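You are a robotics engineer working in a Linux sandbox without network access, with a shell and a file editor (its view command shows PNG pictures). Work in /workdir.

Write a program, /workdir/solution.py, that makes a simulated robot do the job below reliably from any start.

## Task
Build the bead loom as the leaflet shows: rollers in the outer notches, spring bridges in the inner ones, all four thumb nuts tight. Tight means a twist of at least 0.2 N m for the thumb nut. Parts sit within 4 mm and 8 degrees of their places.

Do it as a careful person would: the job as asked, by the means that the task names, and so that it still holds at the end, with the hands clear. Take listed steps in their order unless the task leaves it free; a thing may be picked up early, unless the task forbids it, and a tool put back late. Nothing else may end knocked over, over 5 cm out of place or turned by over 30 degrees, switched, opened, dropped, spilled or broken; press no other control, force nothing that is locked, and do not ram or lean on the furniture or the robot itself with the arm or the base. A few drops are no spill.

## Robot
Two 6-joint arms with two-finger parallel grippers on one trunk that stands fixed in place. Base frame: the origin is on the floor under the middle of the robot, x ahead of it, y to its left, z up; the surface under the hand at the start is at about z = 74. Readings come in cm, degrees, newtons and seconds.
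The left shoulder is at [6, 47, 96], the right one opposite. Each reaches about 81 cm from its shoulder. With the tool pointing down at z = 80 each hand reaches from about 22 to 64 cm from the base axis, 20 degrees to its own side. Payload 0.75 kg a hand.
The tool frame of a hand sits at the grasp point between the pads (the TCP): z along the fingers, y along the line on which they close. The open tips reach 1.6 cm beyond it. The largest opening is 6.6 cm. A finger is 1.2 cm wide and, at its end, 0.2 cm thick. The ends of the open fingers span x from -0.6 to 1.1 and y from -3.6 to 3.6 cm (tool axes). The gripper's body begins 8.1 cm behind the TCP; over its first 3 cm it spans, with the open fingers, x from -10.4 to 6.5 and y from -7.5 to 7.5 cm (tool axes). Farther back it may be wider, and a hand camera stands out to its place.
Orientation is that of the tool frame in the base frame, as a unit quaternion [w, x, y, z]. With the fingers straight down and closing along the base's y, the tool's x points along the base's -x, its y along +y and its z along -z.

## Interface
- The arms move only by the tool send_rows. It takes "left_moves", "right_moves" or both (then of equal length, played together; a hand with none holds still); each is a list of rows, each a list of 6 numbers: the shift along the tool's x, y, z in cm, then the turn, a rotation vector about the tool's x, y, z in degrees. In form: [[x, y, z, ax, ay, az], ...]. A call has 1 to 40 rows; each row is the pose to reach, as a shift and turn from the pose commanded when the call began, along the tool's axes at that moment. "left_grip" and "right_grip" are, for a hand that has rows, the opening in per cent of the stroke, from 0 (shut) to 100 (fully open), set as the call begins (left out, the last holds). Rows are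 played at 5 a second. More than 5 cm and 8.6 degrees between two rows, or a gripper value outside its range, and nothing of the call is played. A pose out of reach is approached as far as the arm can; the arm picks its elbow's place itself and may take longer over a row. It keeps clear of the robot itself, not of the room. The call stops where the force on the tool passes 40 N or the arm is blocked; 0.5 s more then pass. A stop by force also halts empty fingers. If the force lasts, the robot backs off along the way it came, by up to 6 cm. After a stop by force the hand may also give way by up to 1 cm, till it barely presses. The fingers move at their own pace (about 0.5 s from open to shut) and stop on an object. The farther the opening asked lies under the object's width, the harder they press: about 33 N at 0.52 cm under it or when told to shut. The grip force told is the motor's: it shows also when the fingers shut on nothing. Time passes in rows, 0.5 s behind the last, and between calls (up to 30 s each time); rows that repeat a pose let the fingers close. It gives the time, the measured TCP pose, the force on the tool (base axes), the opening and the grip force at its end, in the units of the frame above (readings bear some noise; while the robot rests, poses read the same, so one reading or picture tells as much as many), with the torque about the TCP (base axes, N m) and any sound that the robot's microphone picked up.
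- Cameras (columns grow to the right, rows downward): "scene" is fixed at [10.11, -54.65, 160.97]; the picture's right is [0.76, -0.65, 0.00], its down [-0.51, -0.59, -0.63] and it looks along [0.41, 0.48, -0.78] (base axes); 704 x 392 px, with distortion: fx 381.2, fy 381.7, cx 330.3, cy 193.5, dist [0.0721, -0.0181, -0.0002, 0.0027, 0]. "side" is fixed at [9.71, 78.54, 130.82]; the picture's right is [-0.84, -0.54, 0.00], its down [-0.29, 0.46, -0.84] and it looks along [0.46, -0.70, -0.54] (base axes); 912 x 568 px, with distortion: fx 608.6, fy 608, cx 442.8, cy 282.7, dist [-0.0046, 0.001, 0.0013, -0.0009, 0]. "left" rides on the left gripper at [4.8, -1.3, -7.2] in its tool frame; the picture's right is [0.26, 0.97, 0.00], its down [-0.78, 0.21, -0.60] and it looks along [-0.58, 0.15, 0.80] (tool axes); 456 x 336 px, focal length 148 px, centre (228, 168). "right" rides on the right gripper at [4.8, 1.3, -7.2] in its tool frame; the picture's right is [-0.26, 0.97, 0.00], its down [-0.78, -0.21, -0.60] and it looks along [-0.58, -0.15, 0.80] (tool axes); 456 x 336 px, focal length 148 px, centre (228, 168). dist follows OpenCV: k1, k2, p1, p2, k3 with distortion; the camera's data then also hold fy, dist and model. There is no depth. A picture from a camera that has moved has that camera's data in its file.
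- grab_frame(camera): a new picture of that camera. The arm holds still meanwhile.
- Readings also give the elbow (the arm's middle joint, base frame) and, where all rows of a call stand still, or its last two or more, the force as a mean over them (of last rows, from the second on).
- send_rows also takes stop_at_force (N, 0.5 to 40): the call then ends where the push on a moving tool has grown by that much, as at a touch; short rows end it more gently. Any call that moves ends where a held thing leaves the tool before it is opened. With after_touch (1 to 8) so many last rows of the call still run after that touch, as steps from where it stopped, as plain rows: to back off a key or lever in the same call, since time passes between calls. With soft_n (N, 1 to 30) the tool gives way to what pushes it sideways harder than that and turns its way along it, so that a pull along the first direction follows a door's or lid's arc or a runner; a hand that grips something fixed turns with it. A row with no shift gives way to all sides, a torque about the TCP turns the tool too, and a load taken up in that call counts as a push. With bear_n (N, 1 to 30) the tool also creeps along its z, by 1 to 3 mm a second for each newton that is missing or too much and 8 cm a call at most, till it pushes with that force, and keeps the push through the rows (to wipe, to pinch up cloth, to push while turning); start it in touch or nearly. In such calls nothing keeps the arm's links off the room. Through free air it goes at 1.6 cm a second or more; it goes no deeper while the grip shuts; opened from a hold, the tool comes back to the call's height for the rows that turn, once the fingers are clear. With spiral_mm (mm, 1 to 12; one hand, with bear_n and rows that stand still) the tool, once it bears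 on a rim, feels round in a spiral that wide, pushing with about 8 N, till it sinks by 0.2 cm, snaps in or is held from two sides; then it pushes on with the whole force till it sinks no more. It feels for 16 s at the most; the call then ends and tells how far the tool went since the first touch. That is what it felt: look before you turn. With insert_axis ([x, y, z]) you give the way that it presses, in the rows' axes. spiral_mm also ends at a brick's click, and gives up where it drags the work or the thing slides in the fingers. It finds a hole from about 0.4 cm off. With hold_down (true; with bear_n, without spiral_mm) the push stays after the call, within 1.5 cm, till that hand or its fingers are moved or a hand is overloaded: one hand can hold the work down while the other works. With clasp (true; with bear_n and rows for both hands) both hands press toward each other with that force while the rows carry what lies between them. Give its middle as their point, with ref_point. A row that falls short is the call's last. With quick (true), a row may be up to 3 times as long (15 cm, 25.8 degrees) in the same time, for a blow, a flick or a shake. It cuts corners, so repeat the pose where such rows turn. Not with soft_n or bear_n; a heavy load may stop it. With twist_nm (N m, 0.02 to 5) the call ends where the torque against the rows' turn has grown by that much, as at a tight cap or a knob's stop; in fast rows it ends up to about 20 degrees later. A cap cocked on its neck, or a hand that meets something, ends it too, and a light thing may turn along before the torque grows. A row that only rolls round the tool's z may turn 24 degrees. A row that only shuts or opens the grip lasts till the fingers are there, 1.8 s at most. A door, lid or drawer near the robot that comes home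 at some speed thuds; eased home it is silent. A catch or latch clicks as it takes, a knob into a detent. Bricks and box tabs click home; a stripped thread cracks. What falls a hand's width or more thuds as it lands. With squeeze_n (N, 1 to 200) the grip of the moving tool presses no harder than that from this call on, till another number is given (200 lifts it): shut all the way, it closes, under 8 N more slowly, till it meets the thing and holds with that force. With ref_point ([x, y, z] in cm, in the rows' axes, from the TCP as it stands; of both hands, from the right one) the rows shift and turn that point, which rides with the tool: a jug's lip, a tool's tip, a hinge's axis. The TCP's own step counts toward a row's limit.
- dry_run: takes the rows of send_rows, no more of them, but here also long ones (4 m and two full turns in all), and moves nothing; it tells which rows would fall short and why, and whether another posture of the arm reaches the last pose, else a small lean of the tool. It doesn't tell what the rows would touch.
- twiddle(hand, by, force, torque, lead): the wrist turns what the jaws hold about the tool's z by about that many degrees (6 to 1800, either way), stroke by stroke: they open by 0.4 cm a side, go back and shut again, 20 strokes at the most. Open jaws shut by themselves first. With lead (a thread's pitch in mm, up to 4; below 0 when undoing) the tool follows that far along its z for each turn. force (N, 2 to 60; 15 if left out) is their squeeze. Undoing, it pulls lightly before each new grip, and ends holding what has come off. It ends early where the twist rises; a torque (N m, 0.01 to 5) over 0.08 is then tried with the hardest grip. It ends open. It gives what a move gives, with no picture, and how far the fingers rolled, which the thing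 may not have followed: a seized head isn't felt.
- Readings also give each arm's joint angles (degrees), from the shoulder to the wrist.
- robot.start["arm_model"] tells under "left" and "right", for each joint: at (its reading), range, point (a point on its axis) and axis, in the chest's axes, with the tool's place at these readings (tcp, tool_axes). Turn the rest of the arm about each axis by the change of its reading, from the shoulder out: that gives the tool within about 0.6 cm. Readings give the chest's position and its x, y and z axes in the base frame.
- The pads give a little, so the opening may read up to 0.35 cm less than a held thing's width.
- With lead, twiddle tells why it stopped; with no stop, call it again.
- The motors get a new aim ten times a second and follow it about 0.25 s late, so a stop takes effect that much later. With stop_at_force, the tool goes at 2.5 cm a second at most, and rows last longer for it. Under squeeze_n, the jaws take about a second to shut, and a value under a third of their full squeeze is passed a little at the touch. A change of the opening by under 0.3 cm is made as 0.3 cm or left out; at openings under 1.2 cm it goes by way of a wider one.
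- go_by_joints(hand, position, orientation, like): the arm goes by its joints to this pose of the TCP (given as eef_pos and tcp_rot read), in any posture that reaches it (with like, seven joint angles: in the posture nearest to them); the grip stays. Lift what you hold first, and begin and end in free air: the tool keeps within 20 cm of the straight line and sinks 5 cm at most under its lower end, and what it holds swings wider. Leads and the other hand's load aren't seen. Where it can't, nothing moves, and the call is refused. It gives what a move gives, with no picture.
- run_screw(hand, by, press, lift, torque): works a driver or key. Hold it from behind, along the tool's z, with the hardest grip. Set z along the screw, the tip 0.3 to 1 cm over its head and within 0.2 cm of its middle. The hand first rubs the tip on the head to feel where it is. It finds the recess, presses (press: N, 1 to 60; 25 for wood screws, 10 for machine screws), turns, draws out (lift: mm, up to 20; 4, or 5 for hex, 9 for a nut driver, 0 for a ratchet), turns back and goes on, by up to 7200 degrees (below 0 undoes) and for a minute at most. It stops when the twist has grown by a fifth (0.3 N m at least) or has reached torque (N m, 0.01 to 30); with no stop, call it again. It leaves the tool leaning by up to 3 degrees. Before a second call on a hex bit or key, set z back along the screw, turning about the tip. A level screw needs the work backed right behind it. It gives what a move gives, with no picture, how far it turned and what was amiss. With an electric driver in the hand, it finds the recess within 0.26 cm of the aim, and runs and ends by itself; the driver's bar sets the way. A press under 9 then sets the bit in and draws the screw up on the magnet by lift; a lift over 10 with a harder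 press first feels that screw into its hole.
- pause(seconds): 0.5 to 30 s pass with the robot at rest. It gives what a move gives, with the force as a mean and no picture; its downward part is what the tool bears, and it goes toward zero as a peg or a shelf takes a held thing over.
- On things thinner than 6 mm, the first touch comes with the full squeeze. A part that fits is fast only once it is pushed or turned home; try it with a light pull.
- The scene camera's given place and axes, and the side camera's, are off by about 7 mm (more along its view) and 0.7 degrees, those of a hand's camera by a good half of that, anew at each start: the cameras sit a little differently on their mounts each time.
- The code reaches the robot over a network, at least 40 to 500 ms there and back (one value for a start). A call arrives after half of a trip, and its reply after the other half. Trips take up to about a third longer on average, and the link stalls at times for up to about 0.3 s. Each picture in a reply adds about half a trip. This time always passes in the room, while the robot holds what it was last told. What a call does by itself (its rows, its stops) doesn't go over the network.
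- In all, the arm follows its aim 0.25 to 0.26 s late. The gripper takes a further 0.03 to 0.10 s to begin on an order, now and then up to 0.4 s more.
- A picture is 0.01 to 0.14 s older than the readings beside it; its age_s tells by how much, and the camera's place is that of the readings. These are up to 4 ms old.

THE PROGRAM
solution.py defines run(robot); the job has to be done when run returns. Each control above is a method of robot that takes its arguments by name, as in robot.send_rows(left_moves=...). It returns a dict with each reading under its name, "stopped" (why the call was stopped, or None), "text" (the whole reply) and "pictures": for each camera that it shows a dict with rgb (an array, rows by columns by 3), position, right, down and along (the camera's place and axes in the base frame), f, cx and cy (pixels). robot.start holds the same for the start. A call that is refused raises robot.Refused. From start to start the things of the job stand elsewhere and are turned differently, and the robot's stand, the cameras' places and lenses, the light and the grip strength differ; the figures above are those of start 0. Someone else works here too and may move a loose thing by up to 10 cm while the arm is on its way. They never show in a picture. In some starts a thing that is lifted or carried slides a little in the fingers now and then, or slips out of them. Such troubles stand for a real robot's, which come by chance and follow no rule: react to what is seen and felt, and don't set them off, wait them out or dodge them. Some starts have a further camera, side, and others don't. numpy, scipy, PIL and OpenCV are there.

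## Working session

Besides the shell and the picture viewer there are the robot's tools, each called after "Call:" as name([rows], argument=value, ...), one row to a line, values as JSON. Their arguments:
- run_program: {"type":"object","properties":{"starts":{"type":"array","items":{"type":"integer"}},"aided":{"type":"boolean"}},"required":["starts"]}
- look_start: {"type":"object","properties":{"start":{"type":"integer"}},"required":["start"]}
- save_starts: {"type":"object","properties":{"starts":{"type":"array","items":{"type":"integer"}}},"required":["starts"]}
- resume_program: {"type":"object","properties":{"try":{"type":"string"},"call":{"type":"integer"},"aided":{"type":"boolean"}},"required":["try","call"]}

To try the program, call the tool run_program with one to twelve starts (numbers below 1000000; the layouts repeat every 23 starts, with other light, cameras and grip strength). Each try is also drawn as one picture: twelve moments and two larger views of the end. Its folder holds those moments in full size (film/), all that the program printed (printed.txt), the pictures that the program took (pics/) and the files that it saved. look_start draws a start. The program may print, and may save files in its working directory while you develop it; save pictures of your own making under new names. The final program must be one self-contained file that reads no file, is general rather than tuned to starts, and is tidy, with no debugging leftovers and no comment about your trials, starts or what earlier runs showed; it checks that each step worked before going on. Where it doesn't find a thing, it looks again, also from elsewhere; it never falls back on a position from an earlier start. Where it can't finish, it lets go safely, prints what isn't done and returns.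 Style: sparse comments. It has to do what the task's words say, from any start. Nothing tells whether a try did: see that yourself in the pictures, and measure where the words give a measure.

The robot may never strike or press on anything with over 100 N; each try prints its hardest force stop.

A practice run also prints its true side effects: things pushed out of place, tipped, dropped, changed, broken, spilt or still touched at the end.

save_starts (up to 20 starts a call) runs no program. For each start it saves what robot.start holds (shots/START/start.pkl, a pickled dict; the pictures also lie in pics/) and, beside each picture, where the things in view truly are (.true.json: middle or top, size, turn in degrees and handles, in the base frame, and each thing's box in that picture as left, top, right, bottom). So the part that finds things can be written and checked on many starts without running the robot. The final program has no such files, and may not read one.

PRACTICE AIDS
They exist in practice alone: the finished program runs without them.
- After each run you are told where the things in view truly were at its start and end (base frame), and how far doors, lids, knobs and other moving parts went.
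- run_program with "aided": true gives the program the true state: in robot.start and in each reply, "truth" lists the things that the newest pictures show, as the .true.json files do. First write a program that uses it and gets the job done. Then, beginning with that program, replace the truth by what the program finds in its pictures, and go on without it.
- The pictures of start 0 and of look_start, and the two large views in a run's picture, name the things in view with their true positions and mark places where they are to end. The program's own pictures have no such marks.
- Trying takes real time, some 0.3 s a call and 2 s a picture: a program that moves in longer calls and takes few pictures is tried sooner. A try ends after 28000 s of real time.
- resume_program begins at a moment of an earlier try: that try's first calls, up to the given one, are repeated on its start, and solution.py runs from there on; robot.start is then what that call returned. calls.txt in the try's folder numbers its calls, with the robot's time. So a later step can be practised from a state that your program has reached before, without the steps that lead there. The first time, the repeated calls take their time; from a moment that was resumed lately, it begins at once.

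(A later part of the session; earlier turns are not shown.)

```bash
cd /workdir; cat src/f_scene.py
```

```text
# ---------------------------------------------------------------- what stands on the table

# the ways that a part can rest, as turns from its upright pose
UPRIGHT, ON_SIDE, ON_END, UPSIDE_DOWN = np.eye(3), rot(X * 90), rot(Y * 90), rot(X * 180)
RESTS = {'cheek': [UPRIGHT, ON_SIDE, ON_END, UPSIDE_DOWN], 'roller': [UPRIGHT], 'bridge': [UPRIGHT, ON_SIDE],
         'bar': [UPRIGHT, ON_SIDE], 'nut': [UPRIGHT, ON_END, UPSIDE_DOWN]}
# the rests in which a part may be set down on its way to a seat, the most useful first
STAGES = {'cheek': [UPRIGHT, ON_END, ON_SIDE], 'roller': [UPRIGHT], 'bridge': [UPRIGHT], 'bar': [UPRIGHT],
          'nut': [UPRIGHT, ON_END]}
CELL, LOW_THINGS = 0.5, 8
AREA = np.arange(14, 92, CELL), np.arange(-76, 76, CELL)


def pooled(views, fields, P):
    """Mean over the views of each one's (for, against) at the points P, with the near views counting most."""
    total, flat = 0, P.reshape(len(P), -1, 3)
    for v, field in zip(views, fields):
        u, depth = v.project(flat)
        weight = v.inside(u, depth) * (15 / np.maximum(np.linalg.norm(flat - v.camera()[:3, 3], axis=-1), 15)) ** 2
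        total = total + weight * np.array([sample(f, u) for f in field])
    return (total[0] / (total.sum(0) + 0.02)).reshape(P.shape[:-1]), total.sum(0).reshape(P.shape[:-1])


def nearest_views(views, point, count):
    """The views that show this point best."""
    def worth(v):
        u, depth = v.project(point + grid(*[[-1.5, 1.5]] * 3).reshape(1, -1, 3))
        return (v.inside(u, depth) * sample(v.clear, u)).mean() / np.linalg.norm(point - v.camera()[:3, 3])
    worths = np.array([worth(v) for v in views])
    return [views[i] for i in np.argsort(-worths)[:count] if worths[i] > 0.3 * worths.max()]


def borne_out(fill, edges):
    return edges > 0.68 or fill > -0.1 and edges > 0.27 and fill + edges > 0.65


class Scene:
    """The base, the mats, the parts, and a map of everything else."""

    def __init__(self, views, before=None):
        self.views, self.parts = list(views), []
        self.base, = self.find_plates('base', 1, PLATE)
        if before:
            same_way = self.base.T[:3, 0] @ before.base.T[:3, 0] > 0
            before.base.T = self.base.T @ pose(R=rot(Z * (0 if same_way else 180)))
            self.base, self.parts = before.base, [b for b in before.parts if b.on]
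        self.mats = self.find_plates('mat', 2, MAT)
        self.calibrate([24, 20, 16, 12, 9, 7, 5, 4, 3])
        self.find_parts(self.views)
        self.find_again(before.loose() if before else [])
        self.calibrate([3, 2, 2])
        self.map_clutter()

    def bodies(self):
        return [self.base] + self.mats + self.parts

    def chocks(self):
        """The rails for a roller on the outer side of each mat."""
        middle = sum(m.T[1, 3] for m in self.mats) / 2
        return [Body('chocks', m.T @ pose([-3.9, 7.5 * np.sign(m.T[1, 3] - middle), MAT])) for m in self.mats]

    def astride(self, part):
        """The rails between which this part may be jammed, if any."""
        for rails in self.chocks() if part.kind == 'nut' else ():
            if (np.abs(apply(inv(rails.T), part.centre())) < [3.2, 1.3, 1.5]).all():
                return rails

    def loose(self):
        return [b for b in self.parts if b.on is None]

    def seated(self):
        return [b for b in self.parts if b.on is self.base]

    def lacks(self, kind):
        return sum(b.kind == kind for b in self.parts) < COUNTS[kind]

    def find_plates(self, kind, count, height):
        G = grid(*AREA, [TABLE + height])[:, :, 0]
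        share, _ = pooled(self.views, [(v.share(kind), v.share('table')) for v in self.views], G)
        gain, found = (share - 0.4).astype(np.float32), []
        window = grid(*[np.arange(-17, 17.1, CELL)] * 2, [0.5]).reshape(-1, 3)
        yaws = np.arange(-90, 90, 5)
        stamps = [(SHAPES[kind].distance(window @ rot(Z * yaw)) < 0).reshape(69, 69).astype(np.float32) for yaw in yaws]
        for _ in range(count):
            scores = np.array([cv2.filter2D(gain, -1, stamp) for stamp in stamps])
            k, i, j = np.unravel_index(scores.argmax(), scores.shape)
            found.append(Body(kind, pose([*G[i, j, :2], TABLE], rot(Z * yaws[k]))))
            gain[np.linalg.norm(G - G[i, j], axis=-1) < 18] = -1
        return found

    def floor(self, P):
        """Height of the table, mat or base under these points."""
        z = np.full(len(P), TABLE)
        for body, top in [(m, MAT) for m in self.mats] + [(self.base, PLATE)]:
            z[(np.abs(apply(inv(body.T), P)[:, :2]) < body.shape.high[:2]).all(1)] = TABLE + top
        return z

    def resting(self, kind, R, point):
        """The pose in which a part with these axes lies over this point."""
        shape = SHAPES[kind]
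        P = (shape.edges[::3, :3] - shape.middle) @ R.T + [*point[:2], 0]
        return pose([*point[:2], (self.floor(P) - P[:, 2]).max()] - R @ shape.middle, R)

    def prior(self, body, across=1.0, turn=15.0):
        """What is known of a pose without a picture: it lies level, unless it is perched or leans on an edge."""
        if body.kind not in COUNTS:
            level = pose([*body.T[:2, 3], TABLE], frame(body.T[:3, 1], Z))
            return level, [across, across, 0.02, 0.05, 0.05, turn], np.eye(3)
        R = body.T[:3, :3]
        up = R[2] * [0, 1, 1] if body.kind == 'roller' else max(np.r_[np.eye(3), -np.eye(3)], key=R[2].dot)
        if body.kind == 'nut' and not up[2]:
            up = R[2] * [1, 1, 0]
        lean = np.cross(R @ unit(up), Z)
        level = self.resting(body.kind, rot(unit(lean) * angle(R @ up, Z)) @ R, body.centre())
        if body.T[2, 3] > level[2, 3] + 1.8:
            return body.T, [0.3, 0.3, 0.2, 4, 4, 6], np.eye(3)
        rim = apply(level, (body.shape.corners - body.shape.middle) * 1.25 + body.shape.middle)
        if np.ptp(self.floor(rim)) > 0:
            return body.T, [across, across, 0.3, 10, 10, turn], np.eye(3)
        return level, [across, across, 0.08, 2, 2, turn], np.eye(3)

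    def calibrate(self, reaches):
        for reach in reaches:
            priors = {b: self.prior(b, 3.0) for b in [self.base] + self.mats + self.loose()}
            adjust(self.views, list(priors) + self.seated(), priors, [reach], calibrate=True)

    def judge(self, body, views, votes):
        """The area (cm2) by which the views bear a part out, that as a share of its own, and its edges' share."""
        gain = area = weights = 0
        for v, (pro, contra) in zip(views, votes):
            m = v.mask(body) > 0
            depth = max(v.project(apply(body.pose(v), body.shape.middle))[1], 4)
            weight = np.linalg.norm(body.centre() - v.camera()[:3, 3]) ** -2
            gain += (pro[m].sum() - contra[m].sum()) * (depth / v.f) ** 2 * weight
            area += (pro[m].sum() + contra[m].sum()) * (depth / v.f) ** 2 * weight
            weights += weight
        found, length = np.sum([v.support(body, self.bodies()) for v in views], 0)
        return gain / weights, gain / (area + 0.1 * weights), found / (length + 1)

    def locate(self, kind, point, views, guess=None):
        """The pose in which a part near this point fits the views best, with its judgement."""
        shape, step = SHAPES[kind], 0.3
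        views = nearest_views(views, point, 5)
        votes = [v.votes(kind, self.parts) for v in views]
        if not views:
            return None, (0, 0, 0)
        slide = int((0.5 * shape.radius + 0.6) / step)
        span = np.arange(-slide - shape.radius // step - 2, slide + shape.radius // step + 3) * step
        G = grid(point[0] + span, point[1] + span, TABLE + np.arange(0, 10, step))
        share, seen = pooled(views, votes, G)
        gain = (share - 0.5) * np.minimum(seen * 20, 1)
        slides = grid(*[np.arange(-slide, slide + 1)] * 2, [0]).reshape(-1, 3)
        tries = []
        for rest in RESTS[kind] + [rot(X * 35)] * (kind == 'nut'):
            turns = []
            for yaw in range(0, 360, 15) if kind != 'nut' else range(0, 360 if abs(rest[2, 2]) < 0.9 else 1, 30):
                R = rot(Z * yaw) @ rest
                cells = np.round((apply(self.resting(kind, R, point), shape.filling) - G[0, 0, 0]) / step).astype(int)
                scores = gain[tuple((cells + slides[:, None]).T)].mean(0)
                turns.append((scores.max(), self.resting(kind, R, point + step * slides[scores.argmax()])))
            turns.sort(key=lambda t: -t[0])
            other = [t for t in turns if 70 < gap(t[1], turns[0][1])[1] and t[0] > turns[0][0] - 0.1]
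            tries += turns[:1] + other[:1] * (rest is not UPRIGHT)
        results = []
        tries += [] if guess is None else [(max(t[0] for t in tries), guess)]
        for score, T in tries:
            if score > max(t[0] for t in tries) - 0.3:
                body = Body(kind, T)
                for reach in (7, 5, 3, 2):
                    adjust(views, [body], {body: self.prior(body)}, [reach], self.bodies(), play=0)
                results.append((body, self.judge(body, views, votes)))
        most = max(r[1][0] for r in results)
        return max(results, key=lambda r: max(r[1][0], 0) / max(most, 0.5) + 0.5 * r[1][1] + r[1][2]
                   + 0.1 * (r[0].T[2, 2] > 0.6))

    def find_parts(self, views):
        """Adds the missing parts that these views show."""
        fields = [(v.share('table', 'mat', 'base'), v.share('other', 'leaflet')) for v in views]
        top = ndimage.uniform_filter(pooled(views, fields, grid(*AREA, [TABLE])[:, :, 0])[0], 25) > 0.3
        for kind in COUNTS:
            G = grid(*AREA, [TABLE + MAT / 2 + SHAPES[kind].middle[2] + (kind == 'roller')])[:, :, 0]
            untried, failures = top.copy(), 0
            while self.lacks(kind) and failures < 3:
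                share, _ = pooled(views, [v.votes(kind, self.parts) for v in views], G)
                share = ndimage.gaussian_filter(share, 1.0 if kind == 'nut' else 1.8) * untried
                peak = G[np.unravel_index(share.argmax(), share.shape)]
                if share.max() < 0.15:
                    break
                body, (_, fill, edges) = self.locate(kind, peak, views)
                untried[np.linalg.norm(G - peak, axis=-1) < 1.5] = 0
                if borne_out(fill, edges):
                    self.parts.append(body)
                else:
                    failures += 1

    def find_again(self, parts):
        """Looks for the parts that are still missing where they were seen last."""
        for part in parts:
            if self.lacks(part.kind) and all(np.linalg.norm(part.centre() - b.centre()) > 1.5 for b in self.parts):
                body, (_, fill, edges) = self.locate(part.kind, part.centre(), self.views, part.T)
                if borne_out(fill + 0.2, edges + 0.05):
                    self.parts.append(body)

    def find_leaflet(self):
        """Fits the leaflet, beginning with the line along which it meets the table."""
        G = grid(*AREA, [TABLE + 0.5])[:, :, 0]
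        paper = pooled(self.views, [(v.share('leaflet'), v.share('table', 'mat')) for v in self.views], G)[0] > 0.7
        foot = G[paper & (np.cumsum(paper, 0) == 1)]
        if len(foot) < 20:
            raise Trouble('the leaflet is not in sight')
        a, b = (np.median(half, 0) for half in np.array_split(foot[foot[:, 1].argsort()], 2))
        leaflet = Body('leaflet', pose((a + b) / 2, frame(b - a, Z) @ rot(Y * 28)))
        for reach in (30, 24, 18, 12, 8, 6, 5):
            adjust(self.views, [leaflet], {leaflet: (leaflet.T, [3, 3, 0.3, 0.5, 5, 5], np.eye(3))}, [reach], play=0)
        return leaflet

    def map_clutter(self):
        """Distances from the low things around, by carving away all that the views see through."""
        G = grid(AREA[0][::2], AREA[1][::2], TABLE + np.arange(0.5, LOW_THINGS))
        solids = [v.share('other', 'leaflet') for v in self.views]
        share, seen = pooled(self.views, [(s * v.clear, (1 - s) * v.clear) for s, v in zip(solids, self.views)], G)
        bare = (share[:, :, 0] < 0.5) & (seen[:, :, 0] > 0.02)
        middle = np.abs(G[0, :, 0, 1] - self.base.T[1, 3]) < 35
        self.front = G[np.argmax(bare[:, middle].mean(1) > 0.7), 0, 0, 0]
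        solid = np.cumprod(share * (seen + 0.02) >= 0.8 * seen, axis=2) > 0
        solid[G[:, 0, 0, 0] < self.front + 4] = False
        solid = np.pad(ndimage.binary_opening(solid, np.ones((2, 2, 1))), [(0, 0), (0, 0), (0, 8)])
        self.field = ndimage.distance_transform_edt(~solid) - ndimage.distance_transform_edt(solid) + solid - 0.5
        self.corner, self.leaflet = G[0, 0, 0].copy(), self.find_leaflet()

    def clutter(self, P):
        low = ndimage.map_coordinates(self.field, (P - self.corner).T, order=1, mode='nearest')
        leaflet = self.leaflet.shape.distance(apply(inv(self.leaflet.T), P)) - 0.7
        return np.minimum(np.minimum(low, leaflet), DECK.distance(P))

    def room(self, P, skip=None):
        """How far each of these points is from everything but the part that is skipped."""
        d = np.minimum(P[:, 2] - TABLE, self.clutter(P))
        for body in self.bodies() + self.chocks():
            if skip not in (body, body.on or body) and not isinstance(body.on, Chain):
                Q = apply(inv(body.pose()), P)
                near = np.maximum(body.shape.low - Q, Q - body.shape.high).max(1) < np.minimum(d, 5)
                if near.any():
                    d[near] = np.minimum(d[near], body.shape.distance(Q[near]))
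        return d

    def in_sight(self, body, view):
        """The share of a part's picture that is its own kind, or None where the view doesn't tell."""
        u, depth = view.project(apply(body.pose(view), body.shape.filling))
        pro, contra = (sample(f, u[None])[0] * view.inside(u, depth) for f in view.votes(body.kind))
        return pro.sum() / (pro + contra).sum() if (pro + contra).mean() > 0.5 and depth.max() < 35 else None

    def update(self, view):
        """Fits a new view, and with it the things that it shows. Tells whether the base is where it is believed."""
        seen = {b: self.in_sight(b, view) for b in self.loose()}
        tool, poses = view.tool, {b: b.T for b in self.bodies()}
        for search in (False, True):
            if search:
                adjust([view], [self.base], {self.base: self.prior(self.base, 3)}, [24, 18, 13, 10], self.bodies(), play=0)
            priors = {b: self.prior(b, 0.2, 3) for b in self.loose() if seen[b] is not None}
            priors[self.base] = self.prior(self.base, 0.5, 3)
            priors.update({m: self.prior(m, 0.1, 0.3) for m in self.mats})
            adjust([view], list(priors) + self.seated(), priors, [8, 5, 3, 2, 2], self.bodies())
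            found, length = view.support(self.base, self.bodies())
            if found > 0.4 * length - 15:
                self.parts = [b for b in self.parts if seen.get(b) is None or seen[b] > 0.2
                              or np.dot(view.support(b, self.bodies()), (1, -0.5)) > -5]
                return True
            view.tool = tool
            for body, T in poses.items():
                body.T = T
        return False

    def free_spots(self, radius, skip):
        """Level spots on the table, the mats or the base's middle with this much room around them."""
        G = grid(np.arange(self.front + 6, 62, 1.5), np.arange(-46, 46, 1.5), [0.0]).reshape(-1, 3)
        G[:, 2] = self.floor(G)
        ring = np.array([heading(a) * r for a in range(0, 360, 30) for r in (0.5, 1)])
        P = (G[:, None] + radius * ring).reshape(-1, 3)
        level = (self.floor(P) == P[:, 2]).reshape(len(G), -1).all(1)
        for chocks in self.chocks():
            level &= np.linalg.norm(G - chocks.centre(), axis=1) > radius + 4
        G = G[level]
        P = (G[:, None] + (radius + 1.2) * ring + 1.2 * Z).reshape(-1, 3)
        return G[(self.room(P, skip).reshape(len(G), -1) > 1.0).all(1) & (self.room(G + 1.2 * Z, skip) > 1.0)]
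```

```bash
cd /workdir; grep -v "misfit\|checkpoint\|  held" runs/035_start146/dev.txt | cut -c1-230 | head -90
```

```text
[44 70s] survey 16 base [48.32  8.35  9.  ] stretch 68.2 front 30.0 [[47.9, 7.5, 8.0]] [-0.2  0.6 -0.7  4.   1.7 -0.9] [ 2.1  0.5 -0.4 -3.1 -4.5  2.1]
[104 182s] survey 16 base [37.93  2.28 83.6 ] stretch 53.6 front 29.0 [[37.5, 1.6, 82.0]] [-0.2  0.2  0.   4.   1.2 -1.1] [ 2.2  0.7 -0.7 -3.  -4.3  2.1]
[108 198s] inspect cheek [65.16 41.05 76.79] up [0. 0. 1.] moved [0.21 0.39] fix [-0.29 -0.03  0.07  0.17 -0.93 -0.03]
[108 198s] take left cheek tilt 0 cost 0 w 1.8 q [ -5. -13.  22.   0.  82. -97.]
[116 208s]   > send_rows {} | stopped in row 5 (left hand): the held thing left the tool; the commanded pose is now the measured one
[116 208s] TROUBLE the hand did not get there: stopped in row 5 (left hand): the held thing left the tool; the commanded pose is now the measured one
[161 282s] survey 16 base [37.88  2.32 83.68] stretch 53.6 front 29.0 [[37.5, 1.6, 82.0]] [-0.1  0.1  0.3  3.9  1.2 -1. ] [ 2.2  0.6 -0.6 -3.  -4.3  2.1]
[165 300s] inspect cheek [64.78 41.2  76.72] up [ 0.01 -0.    1.  ] moved [  0.17 179.77] fix [-0.2  -0.    0.04  0.36 -0.32  0.25]
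[165 300s] take left cheek tilt 0 cost 0 w 1.8 q [ -6. -14.  24.  -0.  80.  83.]
[172 309s]   > send_rows {} | stopped in row 5 (left hand): the held thing left the tool; the commanded pose is now the measured one
[172 309s] TROUBLE the hand did not get there: stopped in row 5 (left hand): the held thing left the tool; the commanded pose is now the measured one
[217 382s] survey 16 base [37.97  2.28 83.61] stretch 53.6 front 30.0 [[37.5, 1.6, 82.0]] [-0.2  0.3  0.   4.   1.1 -1.1] [ 2.2  0.6 -0.7 -3.1 -4.3  2.1]
[222 402s] inspect cheek [64.77 41.16 76.71] up [ 0. -0.  1.] moved [  0.12 179.56] fix [-0.19 -0.03  0.03  0.19 -0.15  0.27]
[223 433s]     push err [0.17 0.07 0.19] F [9.6, -0.8, -0.4]
[224 437s]     push err [ 0.08 -0.05  0.36] F [1.5, -0.3, 2.7]
[226 440s]     push err [-0.31  0.09 -0.39] F [-5.8, 0.7, 1.7]
[227 441s]     push err [-0.    0.04 -0.24] F [6.5, -1.0, -2.5]
[228 444s]     push err [ 0.23  0.67 -0.13] F [7.5, 0.4, -2.1]
[229 445s]     push err [ 0.07  0.04 -0.13] F [4.7, -0.9, -3.5]
[230 447s] SHOVE True cheek [ 0.37 -2.28  0.05 -0.   -0.   19.16]
[234 454s] inspect cheek [64.92 39.23 76.84] up [0.02 0.01 1.  ] moved [ 0.38 13.63] fix [-0.16 -0.03 -0.03  0.36 -0.87  0.09]
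[234 454s] take left cheek tilt 1 cost 0 w 1.8 q [ -8. -14.  23.  -1.  80.  76.]
[259 495s]    seen cheek [-0.02  0.05  0.08 -0.19  0.07  0.14] 0.94 [104. 173.]
[259 495s] SEATED cheek [10.   4.8] truth (array([ 0.02,  0.04, -0.05]), 0.0, 0)
[263 504s]    LAG right 2.6 3.3 cmd [ 21. -27.  32.   7.  72.  44.] now [ 21. -24.  29.   7.  74.  44.] sag [-0.  -2.9  2.6 -0.3 -2.3 -0.4]
[266 508s] inspect cheek [ 64.6  -19.29  77.63] up [-0.01 -0.01  1.  ] moved [0.19 1.26] fix [ 0.1  -0.32 -0.05 -0.67 -0.63 -0.1 ]
[266 508s] take right cheek tilt 16 cost 12 w 1.8 q [ 24. -16.  27.   3.  63. 117.]
[272 515s]    LAG right 3.4 3.9 cmd [ 22. -21.  26.   6.  71. 115.] now [ 22. -17.  24.   6.  73. 115.] sag [-0.1 -2.9  2.3 -0.1 -2.1 -0.6]
[296 549s]    seen cheek [ 0.01  0.    0.03  0.3   0.13 -0.21] 0.91 [135. 167.]
[296 549s] SEATED cheek [-10.    4.8] truth (array([-0.06, -0.05, -0.05]), 0.0, 0)
[303 562s] inspect cheek [71.58 40.39 76.73] up [-0.  0.  1.] moved [0.08 0.23] fix [-0.07 -0.12  0.14 -0.25 -0.03  0.22]
[303 562s] take left cheek tilt 24 cost 24 w 1.8 q [ -3. -19.  37.  -8.  49. -70.]
[327 600s]    seen cheek [-0.02  0.03  0.05  0.02 -0.25  0.38] 0.93 [106. 171.]
[327 600s] SEATED cheek [10.  -4.8] truth (array([ 0.04,  0.15, -0.05]), 1.0, 0)
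[334 614s] inspect cheek [ 71.38 -31.44  74.73] up [-0.03  1.   -0.04] moved [0.26 3.19] fix [-0.15  0.    0.04  0.26  0.13  0.23]
[335 630s]    LAG right 2.8 3.2 cmd [ 19. -29.  50. -23.  47. -41.] now [ 19. -25.  49. -21.  49. -42.] sag [-0.2 -2.3  1.1 -1.2 -1.2  1.1]
[335 630s]     push err [-0.15  0.09 -0.44] F [7.2, 2.8, -1.9]
[338 633s]     push err [ 0.06 -0.02  0.31] F [-4.4, -0.9, 1.3]
[339 634s]     push err [-0.02 -0.09  0.02] F [-6.9, -1.1, 1.8]
[340 638s]     push err [-0.07  0.05 -0.1 ] F [-9.0, -2.2, 1.4]
[341 638s]    LAG right 3.0 3.4 cmd [ 17. -20.  41. -22.  49. -42.] now [ 18. -17.  39. -21.  50. -43.] sag [-0.2 -2.1  1.  -1.  -1.4  0.7]
[341 638s]     push err [-0.13  0.04 -0.42] F [10.7, 4.2, -3.1]
[342 640s]    LAG right 3.4 3.9 cmd [ 17. -25.  40. -20.  54. -45.] now [ 18. -21.  38. -19.  55. -46.] sag [-0.2 -2.4  1.4 -1.  -1.6  0.8]
[342 640s] SHOVE True cheek [ 2.42 -0.64  0.38 -0.   -0.   -0.  ]
[343 652s]    LAG right 2.6 3.2 cmd [ 18. -34.  63. -61.  37.  36.] now [ 18. -31.  62. -58.  38.  33.] sag [-0.2 -2.1  1.2 -2.8 -0.8  2.5]
[346 656s] inspect cheek [ 73.78 -32.26  74.82] up [-0.    1.    0.01] moved [0.43 3.53] fix [-0.29  0.1   0.06  0.1   0.31  0.24]
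[347 666s]     push err [-0.1  -0.03 -0.13] F [-6.8, -2.2, 1.1]
[351 671s]     push err [0.05 0.13 0.15] F [-2.9, -0.4, 2.4]
[352 672s]     push err [-0.11 -0.09 -0.09] F [-6.9, -2.6, 2.8]
[353 675s]     push err [-0.03 -0.06 -0.29] F [-9.6, -2.8, 3.0]
[354 676s]    LAG right 3.0 3.3 cmd [ 18. -17.  41. -38.  41. -28.] now [ 17. -14.  40. -36.  42. -30.] sag [-0.1 -1.9  1.  -1.5 -1.2  1.4]
[354 676s]     push err [ 0.   -0.43 -0.49] F [10.0, 2.4, -3.4]
[355 678s]    LAG right 3.1 3.0 cmd [ 17. -23.  43. -34.  44. -32.] now [ 17. -19.  41. -34.  45. -33.] sag [-0.1 -2.3  1.2 -1.2 -1.3  1. ]
[355 678s] SHOVE True cheek [ 2.4  -0.71  0.13  0.    0.    0.  ]
[356 690s]    LAG right 2.8 3.2 cmd [ 19. -30.  53. -38.  43. -37.] now [ 19. -27.  52. -36.  44. -38.] sag [-0.1 -2.2  1.1 -1.4 -1.2  1.2]
[358 694s]    LAG right 2.9 3.6 cmd [ 18. -30.  53. -38.  42.  33.] now [ 18. -27.  52. -36.  44.  31.] sag [-0.1 -2.3  1.1 -1.6 -1.4  1.6]
[359 694s] inspect cheek [ 76.27 -33.01  74.88] up [-0.  1. -0.] moved [0.11 0.97] fix [-0.16  0.18  0.17  0.11 -0.11  0.13]
[360 708s]     push err [0.02 0.2  0.29] F [-6.9, -1.9, 1.9]
[362 711s]     push err [0.08 0.02 0.12] F [-5.5, -2.2, 2.1]
[363 714s]     push err [-0.27  0.2  -0.04] F [-8.1, -3.1, 2.0]
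[364 715s]    LAG right 2.9 3.3 cmd [ 16. -13.  34. -50.  40. -49.] now [ 16. -10.  31. -48.  42. -51.] sag [-0.  -2.1  1.4 -2.  -1.3  2. ]
[364 715s]     push err [ 0.24 -0.64 -0.09] F [11.1, 2.4, -2.9]
[365 717s]    LAG right 3.4 3.3 cmd [ 16. -19.  35. -47.  43. -54.] now [ 16. -15.  33. -45.  44. -56.] sag [-0.  -2.4  1.5 -1.9 -1.1  1.9]
[365 717s] SHOVE True cheek [ 1.38 -0.12  0.02  0.    0.   29.86]
[366 729s]    LAG right 2.9 3.1 cmd [ 18. -32.  61. -54.  24.  28.] now [ 18. -29.  59. -51.  25.  25.] sag [-0.1 -2.1  0.9 -3.  -0.6  2.8]
[369 733s] inspect cheek [ 78.01 -33.27  74.88] up [-0.    1.    0.01] moved [0.41 8.74] fix [-0.29  0.09  0.04 -0.09  0.22  0.2 ]
[370 746s]     push err [ 0.06  0.17 -0.02] F [-6.2, -2.4, 2.5]
[372 749s]     push err [-0.05 -0.07  0.01] F [-6.8, -1.8, 3.1]
[373 752s]   > send_rows {} | right hand out of reach, approached as far as the arm can: row 11 (row 11: joint 2 at its end (1 is at the shoulder); short by 0.4 cm and 0.0 degrees)
[373 752s] TROUBLE the hand did not get there: it fell short
[418 823s] survey 16 base [37.92  2.23 83.62] stretch 53.5 front 29.0 [[37.5, 1.6, 82.0]] [-0.4  0.3 -0.3  4.   1.4 -1.2] [ 2.2  0.8 -0.9 -3.1 -4.2  2.1]
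[422 847s] inspect cheek [ 79.5  -33.45  74.81] up [-0.    1.    0.02] moved [0.5  1.97] fix [-0.15  0.06  0.12 -0.    0.07 -0.01]
[423 856s]     push err [ 0.09 -0.05  0.26] F [-7.8, -3.4, 2.2]
[425 857s]   > send_rows {} | right hand out of reach, approached as far as the arm can: row 1 (row 1: joint 2 at its end (1 is at the shoulder); short by 0.6 cm and 1.0 degrees)
[427 859s]   > send_rows {} | right hand out of reach, approached as far as the arm can: row 3 (row 3: joint 2 at its end (1 is at the shoulder); short by 0.8 cm and 0.0 degrees)
[427 859s] TROUBLE the hand did not get there: it fell short
[428 861s]    LAG right 2.8 1.9 cmd [ 17. -17.  30. -43.  28. -38.] now [ 17. -14.  30. -44.  28. -37.] sag [ 0.  -1.4  0.   1.1 -0.1 -1. ]
[471 930s] survey 16 base [37.93  2.21 83.63] stretch 53.5 front 29.0 [[37.5, 1.6, 82.0]] [-0.4  0.4 -0.3  4.   1.4 -1.3] [ 2.2  0.8 -0.9 -3.1 -4.3  2.1]
[476 958s] inspect cheek [ 79.29 -33.36  74.92] up [-0.  1.  0.] moved [0.29 0.78] fix [-0.32 -0.02  0.05  0.03  0.31 -0.18]
[477 969s]     push err [-0.07  0.26 -0.19] F [-8.5, -3.4, 2.8]
[481 972s]   > send_rows {} | right hand out of reach, approached as far as the arm can: row 3 (row 3: joint 2 at its end (1 is at the shoulder); short by 0.7 cm and 0.0 degrees)
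[481 972s] TROUBLE the hand did not get there: it fell short
[482 974s]    LAG right 2.8 2.0 cmd [ 17. -16.  29. -45.  29. -37.] now [ 17. -14.  30. -45.  29. -37.] sag [ 0.  -1.3  0.  -0.1  0.3  0. ]
[525 1043s] survey 16 base [37.92  2.22 83.61] stretch 53.5 front 29.0 [[37.5, 1.6, 82.0]] [-0.3  0.4 -0.3  4.   1.4 -1.2] [ 2.2  0.8 -0.8 -3.1 -4.2  2.1]
[529 1067s] inspect cheek [ 79.52 -33.44  74.81] up [-0.01  1.    0.02] moved [0.52 1.95] fix [-0.16  0.04  0.06 -0.    0.17 -0.03]
[530 1077s]     push err [-0.13 -0.13 -0.07] F [-7.9, -2.3, 2.1]
[532 1079s]   > send_rows {} | right hand out of reach, approached as far as the arm can: row 1 (row 1: joint 2 at its end (1 is at the shoulder); short by 0.4 cm and 0.0 degrees)
[534 1081s]   > send_rows {} | right hand out of reach, approached as far as the arm can: row 2 (row 2: joint 2 at its end (1 is at the shoulder); short by 0.4 cm and 0.0 degrees)
[534 1081s] TROUBLE the hand did not get there: it fell short
[535 1082s]    LAG right 2.6 1.7 cmd [ 17. -16.  29. -43.  29. -38.] now [ 17. -14.  29. -44.  29. -38.] sag [ 0.  -1.5  0.1  0.4  0.  -0.2]
```

```bash
cd /workdir/tools; cat sv4.py | head -40; cat t_shove.py t_why.py t_pl.py off.py; python3 sv4.py 035_start146 332,334 2 2>&1 | tail -3
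```

```text
"""sv4.py run n1,n2.. [scale] : overlay of logged bodies"""
from off import *
log=load('../runs/'+sys.argv[1]);J=job_of(log);ims=[];s=int(sys.argv[3]) if len(sys.argv)>3 else 2
crop=[int(a) for a in sys.argv[4].split(',')] if len(sys.argv)>4 else [0,0,456,336]
for n in map(int,sys.argv[2].split(',')):
    e=min(log,key=lambda e:abs(e['n']-n));v=view_of(J,e);cut=lambda im:im[crop[1]*s:crop[3]*s,crop[0]*s:crop[2]*s]
    mode=os.environ.get('M','o')
    if 'r' in mode: ims.append(cut(overlay(v,[],s,.7)))
    if 'o' in mode: ims.append(cut(overlay(v,bodies_of(e) if e.get('bodies') else [],s,.7)))
    if 'n' in mode: ims.append(cut(cv2.resize(show_label(e['pic']['rgb'],v.prob.argmax(0)),None,fx=s,fy=s,interpolation=0)))
save('a',mosaic(ims,int(os.environ.get('C',2))))
from off import *
log=load('../runs/'+sys.argv[1]);J=job_of(log);k=int(sys.argv[2]);es=[e for e in log if e.get('survey')][20*k:20*k+20];S=scene_of(J,es)
b=min(S.loose(),key=lambda b:np.linalg.norm(b.centre()[:2]-eval(sys.argv[3])));print(b.kind,b.centre(),rotvec(b.T),{k:len(grasps(k)) for k in COUNTS})
S.parts=[p for p in S.parts if p is b or p.kind!=b.kind or p.on]
for it in range(2):
    t=time.process_time();print('now',taking_cost(S,J.arms,b,b.T),[J.plan(a,b)[0] for a in J.arms],time.process_time()-t)
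    t=time.process_time();c,a,op,P,T=best_shove(S,J.arms,b);print('cpu',time.process_time()-t,c,a and a.name,op)
    if a: print(offset(b.T,T,b.shape.middle),tilt(P[0]),a.joints(P[0]),a.joints(P[-1]),'tips',apply(P[0],TIP),apply(P[1],TIP),apply(P[-1],TIP));b.T=T
from off import *
log=load('../runs/'+sys.argv[1]);J=job_of(log);k=int(sys.argv[2]);es=[e for e in log if e.get('survey')][20*k:20*k+20];S=scene_of(J,es)
b=min(S.loose(),key=lambda b:np.linalg.norm(b.centre()[:2]-eval(sys.argv[3])));print(b.kind,b.centre(),'axes',b.T[:3,:3].T.round(2).tolist(),'mats',[(m.T[:2,3].round(1),rotvec(m.T)[2].round()) for m in S.mats])
for a in J.arms:
    o,c,h=takings(a,b,[]);print(a.name,len(o))
    for j in np.argsort(c)[:int(os.environ.get('N',25))]:
        g=o[j];T=b.T@g.T;P,need=hand_points(g.opening);Q=apply(T,P);r=S.room(Q,b)-need;i=r.argmin()
        print('  cost %.0f gc %.0f w %.1f tilt %.0f bank %.2f spare %.2f'%(c[j],g.cost,g.width,tilt(T),T[2,1],spare_room(S,T,g.opening,b,b.T)),'worst',P[i].round(1),Q[i].round(1),'clutter %.1f'%S.clutter(Q[i][None])[0],a.joints(T).round())
c=b.centre();G=grid(np.arange(c[0]-14,c[0]+14,2),np.arange(c[1]+16,c[1]-17,-1),TABLE+np.arange(.5,12,1));h=(S.room(G.reshape(-1,3)).reshape(G.shape[:3])<.1).sum(2)
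for x,r in list(zip(G[:,0,0,0],h))[::-1]: print('%5.1f'%x,''.join('%x'%v if v else '.' for v in r))
from off import *
log=load('../runs/'+sys.argv[1]);J=job_of(log);k=int(sys.argv[2]);es=[e for e in log if e.get('survey')][20*k:20*k+20];S=scene_of(J,es)
b=min(S.loose(),key=lambda b:np.linalg.norm(b.centre()[:2]-eval(sys.argv[3])));print(b.kind,b.centre(),rotvec(b.T),{k:len(grasps(k)) for k in COUNTS})
S.parts=[p for p in S.parts if p is b or p.kind!=b.kind or p.on]
for a in J.arms:
    t=time.process_time();c,g,p=J.plan(a,b);print(a.name,c,'cpu',time.process_time()-t)
    if g:
        T=b.T@g.T;print(' w',g.width,'gc',g.cost,'tilt',tilt(T),'bank',T[2,1],'tip',apply(g.T,TIP),'spare',spare_room(S,T,g.opening,b,b.T),grasp_crowding(S,b,g),a.joints(T).round());print(' place',p.T[:3,3],p.T[2,:3],p.seat,p.grasp,p.cost)
"""offline job from a run's log"""
import os; os.environ.setdefault('OPENBLAS_NUM_THREADS','1')
from lib import *
exec(compile(''.join(open(f).read() for f in sorted(glob.glob('/workdir/src/[h-y]_*.py'))),'h-y','exec'))
WEIGHTS=open(os.environ.get('NET','/workdir/nets/net.txt')).read()
class Pic(dict):
    def __getitem__(s,k):
        x=dict.__getitem__(s,k)
        if k!='rgb': return x
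        with open(s.d+'/'+x[0],'rb') as f: f.seek(x[1]);return cv2.imdecode(np.frombuffer(f.read(x[2]),np.uint8),1)
def load(d):
    log=pickle.load(open(d+'/log.pkl','rb'))
    for e in log:
        if isinstance(e.get('truth'),bytes): e['truth']=pickle.loads(e['truth'])
        if isinstance(e['pic']['rgb'],tuple): e['pic']=Pic(e['pic']);e['pic'].d=d
        elif isinstance(e['pic']['rgb'],bytes): e['pic']['rgb']=cv2.imdecode(np.frombuffer(e['pic']['rgb'],np.uint8),1)
    return log
class Fake:
    def __init__(s,st): s.start=st
def job_of(log,i=0):
    return Job(Fake(log[i]['state']))
def view_of(J,e,fitted=True):
    arm=J.arms[e['cam']=='right'];J.link.state=dict(e['state'])
    if 'mount' in e: arm.mount,arm.slack=e['mount'],e['slack']
    v=View(e['pic'],arm,arm.reading(),arm.read('opening'),J.segment(e['pic']['rgb']));v.e=e
    if fitted and 'tool' in e: v.tool=e['tool']
    return v
def bodies_of(e): return [Body(k,T) for k,T,_ in e['bodies']]
def scene_of(J,es):
    """the logged scene of these survey entries"""
    S=Scene.__new__(Scene);S.views=[view_of(J,e) for e in es];B=bodies_of(es[-1]);S.base,S.mats,S.parts=B[0],B[1:3],B[3:]
    for b,(k,T,st) in zip(B,es[-1]['bodies']):
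        if st=='seat':
            b.on,b.T=S.base,inv(S.base.T)@T;min([s for s in J.seats if s.kind==k],key=lambda s:gap(s.T,b.T)[0]).part=b
    S.map_clutter();J.scene=S;return S
```

```bash
cd /workdir/tools; M=ro python3 sv4.py 035_start146 332,334 2 2>&1 | tail -3; N=14 python3 t_why.py 035_start146 3 71,-31; ls ../runs/035_start146; ls ../shots/8/pics
```

```text
cheek [ 71.53 -31.7   74.84] axes [[0.25, 0.97, -0.01], [0.0, 0.01, 1.0], [0.97, -0.25, -0.0]] mats [(array([49.1, 35. ]), np.float64(8.0)), (array([ 55.9, -24.2]), np.float64(-2.0))]
left 0
right 132
  cost 33 gc 17 w 5.0 tilt 32 bank 0.18 spare -5.15 worst [-10.4  -3.   -8.1] [ 63.  -44.3  77.6] clutter -4.4 [  5. -12.  30.  29.  53.  99.]
  cost 33 gc 17 w 5.0 tilt 32 bank 0.18 spare -5.72 worst [-10.4  -3.   -8.1] [ 63.  -44.3  77. ] clutter -5.0 [  5. -12.  30.  29.  53.  99.]
  cost 34 gc 17 w 5.0 tilt 32 bank -0.18 spare -3.19 worst [ 6.5  0.  -7. ] [ 67.1 -41.   79.4] clutter -2.5 [  6. -12.  29.  28.  54. -80.]
  cost 34 gc 17 w 5.0 tilt 32 bank -0.18 spare -3.41 worst [ 6.5 -1.5 -7. ] [ 68.4 -41.5  79.1] clutter -2.7 [  6. -11.  29.  28.  53. -80.]
  cost 35 gc 17 w 5.0 tilt 23 bank 0.19 spare -3.40 worst [-10.4  -3.   -8.1] [ 63.1 -43.7  79.3] clutter -2.7 [  8.  -8.  20.  15.  60. 109.]
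  cost 35 gc 17 w 5.0 tilt 32 bank 0.18 spare -5.16 worst [-10.4  -3.   -8.1] [ 63.3 -43.1  77.5] clutter -4.5 [  6. -11.  27.  28.  54. 101.]
  cost 35 gc 17 w 5.0 tilt 32 bank 0.18 spare -5.38 worst [-10.4  -1.5  -8.1] [ 64.6 -43.6  77.2] clutter -4.7 [  6. -10.  27.  28.  54. 101.]
  cost 35 gc 18 w 5.0 tilt 23 bank 0.19 spare -2.85 worst [-10.4  -3.   -8.1] [ 63.1 -43.7  79.8] clutter -2.2 [  8.  -9.  20.  15.  61. 110.]
  cost 35 gc 17 w 5.0 tilt 32 bank -0.18 spare -2.68 worst [ 6.5 -3.  -7. ] [ 70.1 -40.8  79.9] clutter -2.0 [  7. -10.  25.  27.  55. -77.]
  cost 35 gc 17 w 5.0 tilt 32 bank -0.18 spare -3.11 worst [ 6.5 -3.  -7. ] [ 70.1 -40.9  79.3] clutter -2.4 [  7. -10.  25.  27.  54. -78.]
  cost 36 gc 17 w 5.0 tilt 41 bank 0.16 spare -7.49 worst [-10.4   0.   -8.1] [ 65.6 -45.6  75. ] clutter -6.8 [  3. -12.  35.  45.  50.  87.]
  cost 36 gc 17 w 5.0 tilt 41 bank 0.16 spare -7.20 worst [-10.4  -1.5  -8.1] [ 64.3 -45.   75.4] clutter -6.5 [  3. -13.  36.  44.  50.  87.]
  cost 36 gc 17 w 5.0 tilt 41 bank -0.16 spare -4.43 worst [ 6.5 -3.  -7. ] [ 69.7 -42.7  78.2] clutter -3.7 [  3. -13.  35.  44.  50. -92.]
  cost 36 gc 17 w 5.0 tilt 41 bank -0.16 spare -4.85 worst [ 6.5 -3.  -7. ] [ 69.7 -42.7  77.6] clutter -4.2 [  3. -12.  34.  44.  50. -92.]
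 83.5 .................................
 81.5 ...........................111111
 79.5 ........................233333333
 77.5 .......................3444445555
 75.5 .......................5666666666
 73.5 .............22222....56777777777
 71.5 .............2222222..67888888888
 69.5 .............2222222...8888888888
 67.5 1111111111111111.......8888888888
 65.5 16566666111111111111...8888888888
 63.5 11111111111111111111...8888888888
 61.5 11111111111111111111...8888888888
 59.5 12222221111111111111...8888888888
 57.5 11111111111211112111....888888888
calls.txt
check.pkl
dev.txt
film
film.png
log.pkl
pics
pics0.bin
pics1.bin
pics2.bin
printed.txt
solution.py
000_left.json
000_left.png
000_left.true.json
000_right.json
000_right.png
000_right.true.json
000_scene.json
000_scene.png
000_scene.true.json
000_side.json
000_side.png
000_side.true.json
```

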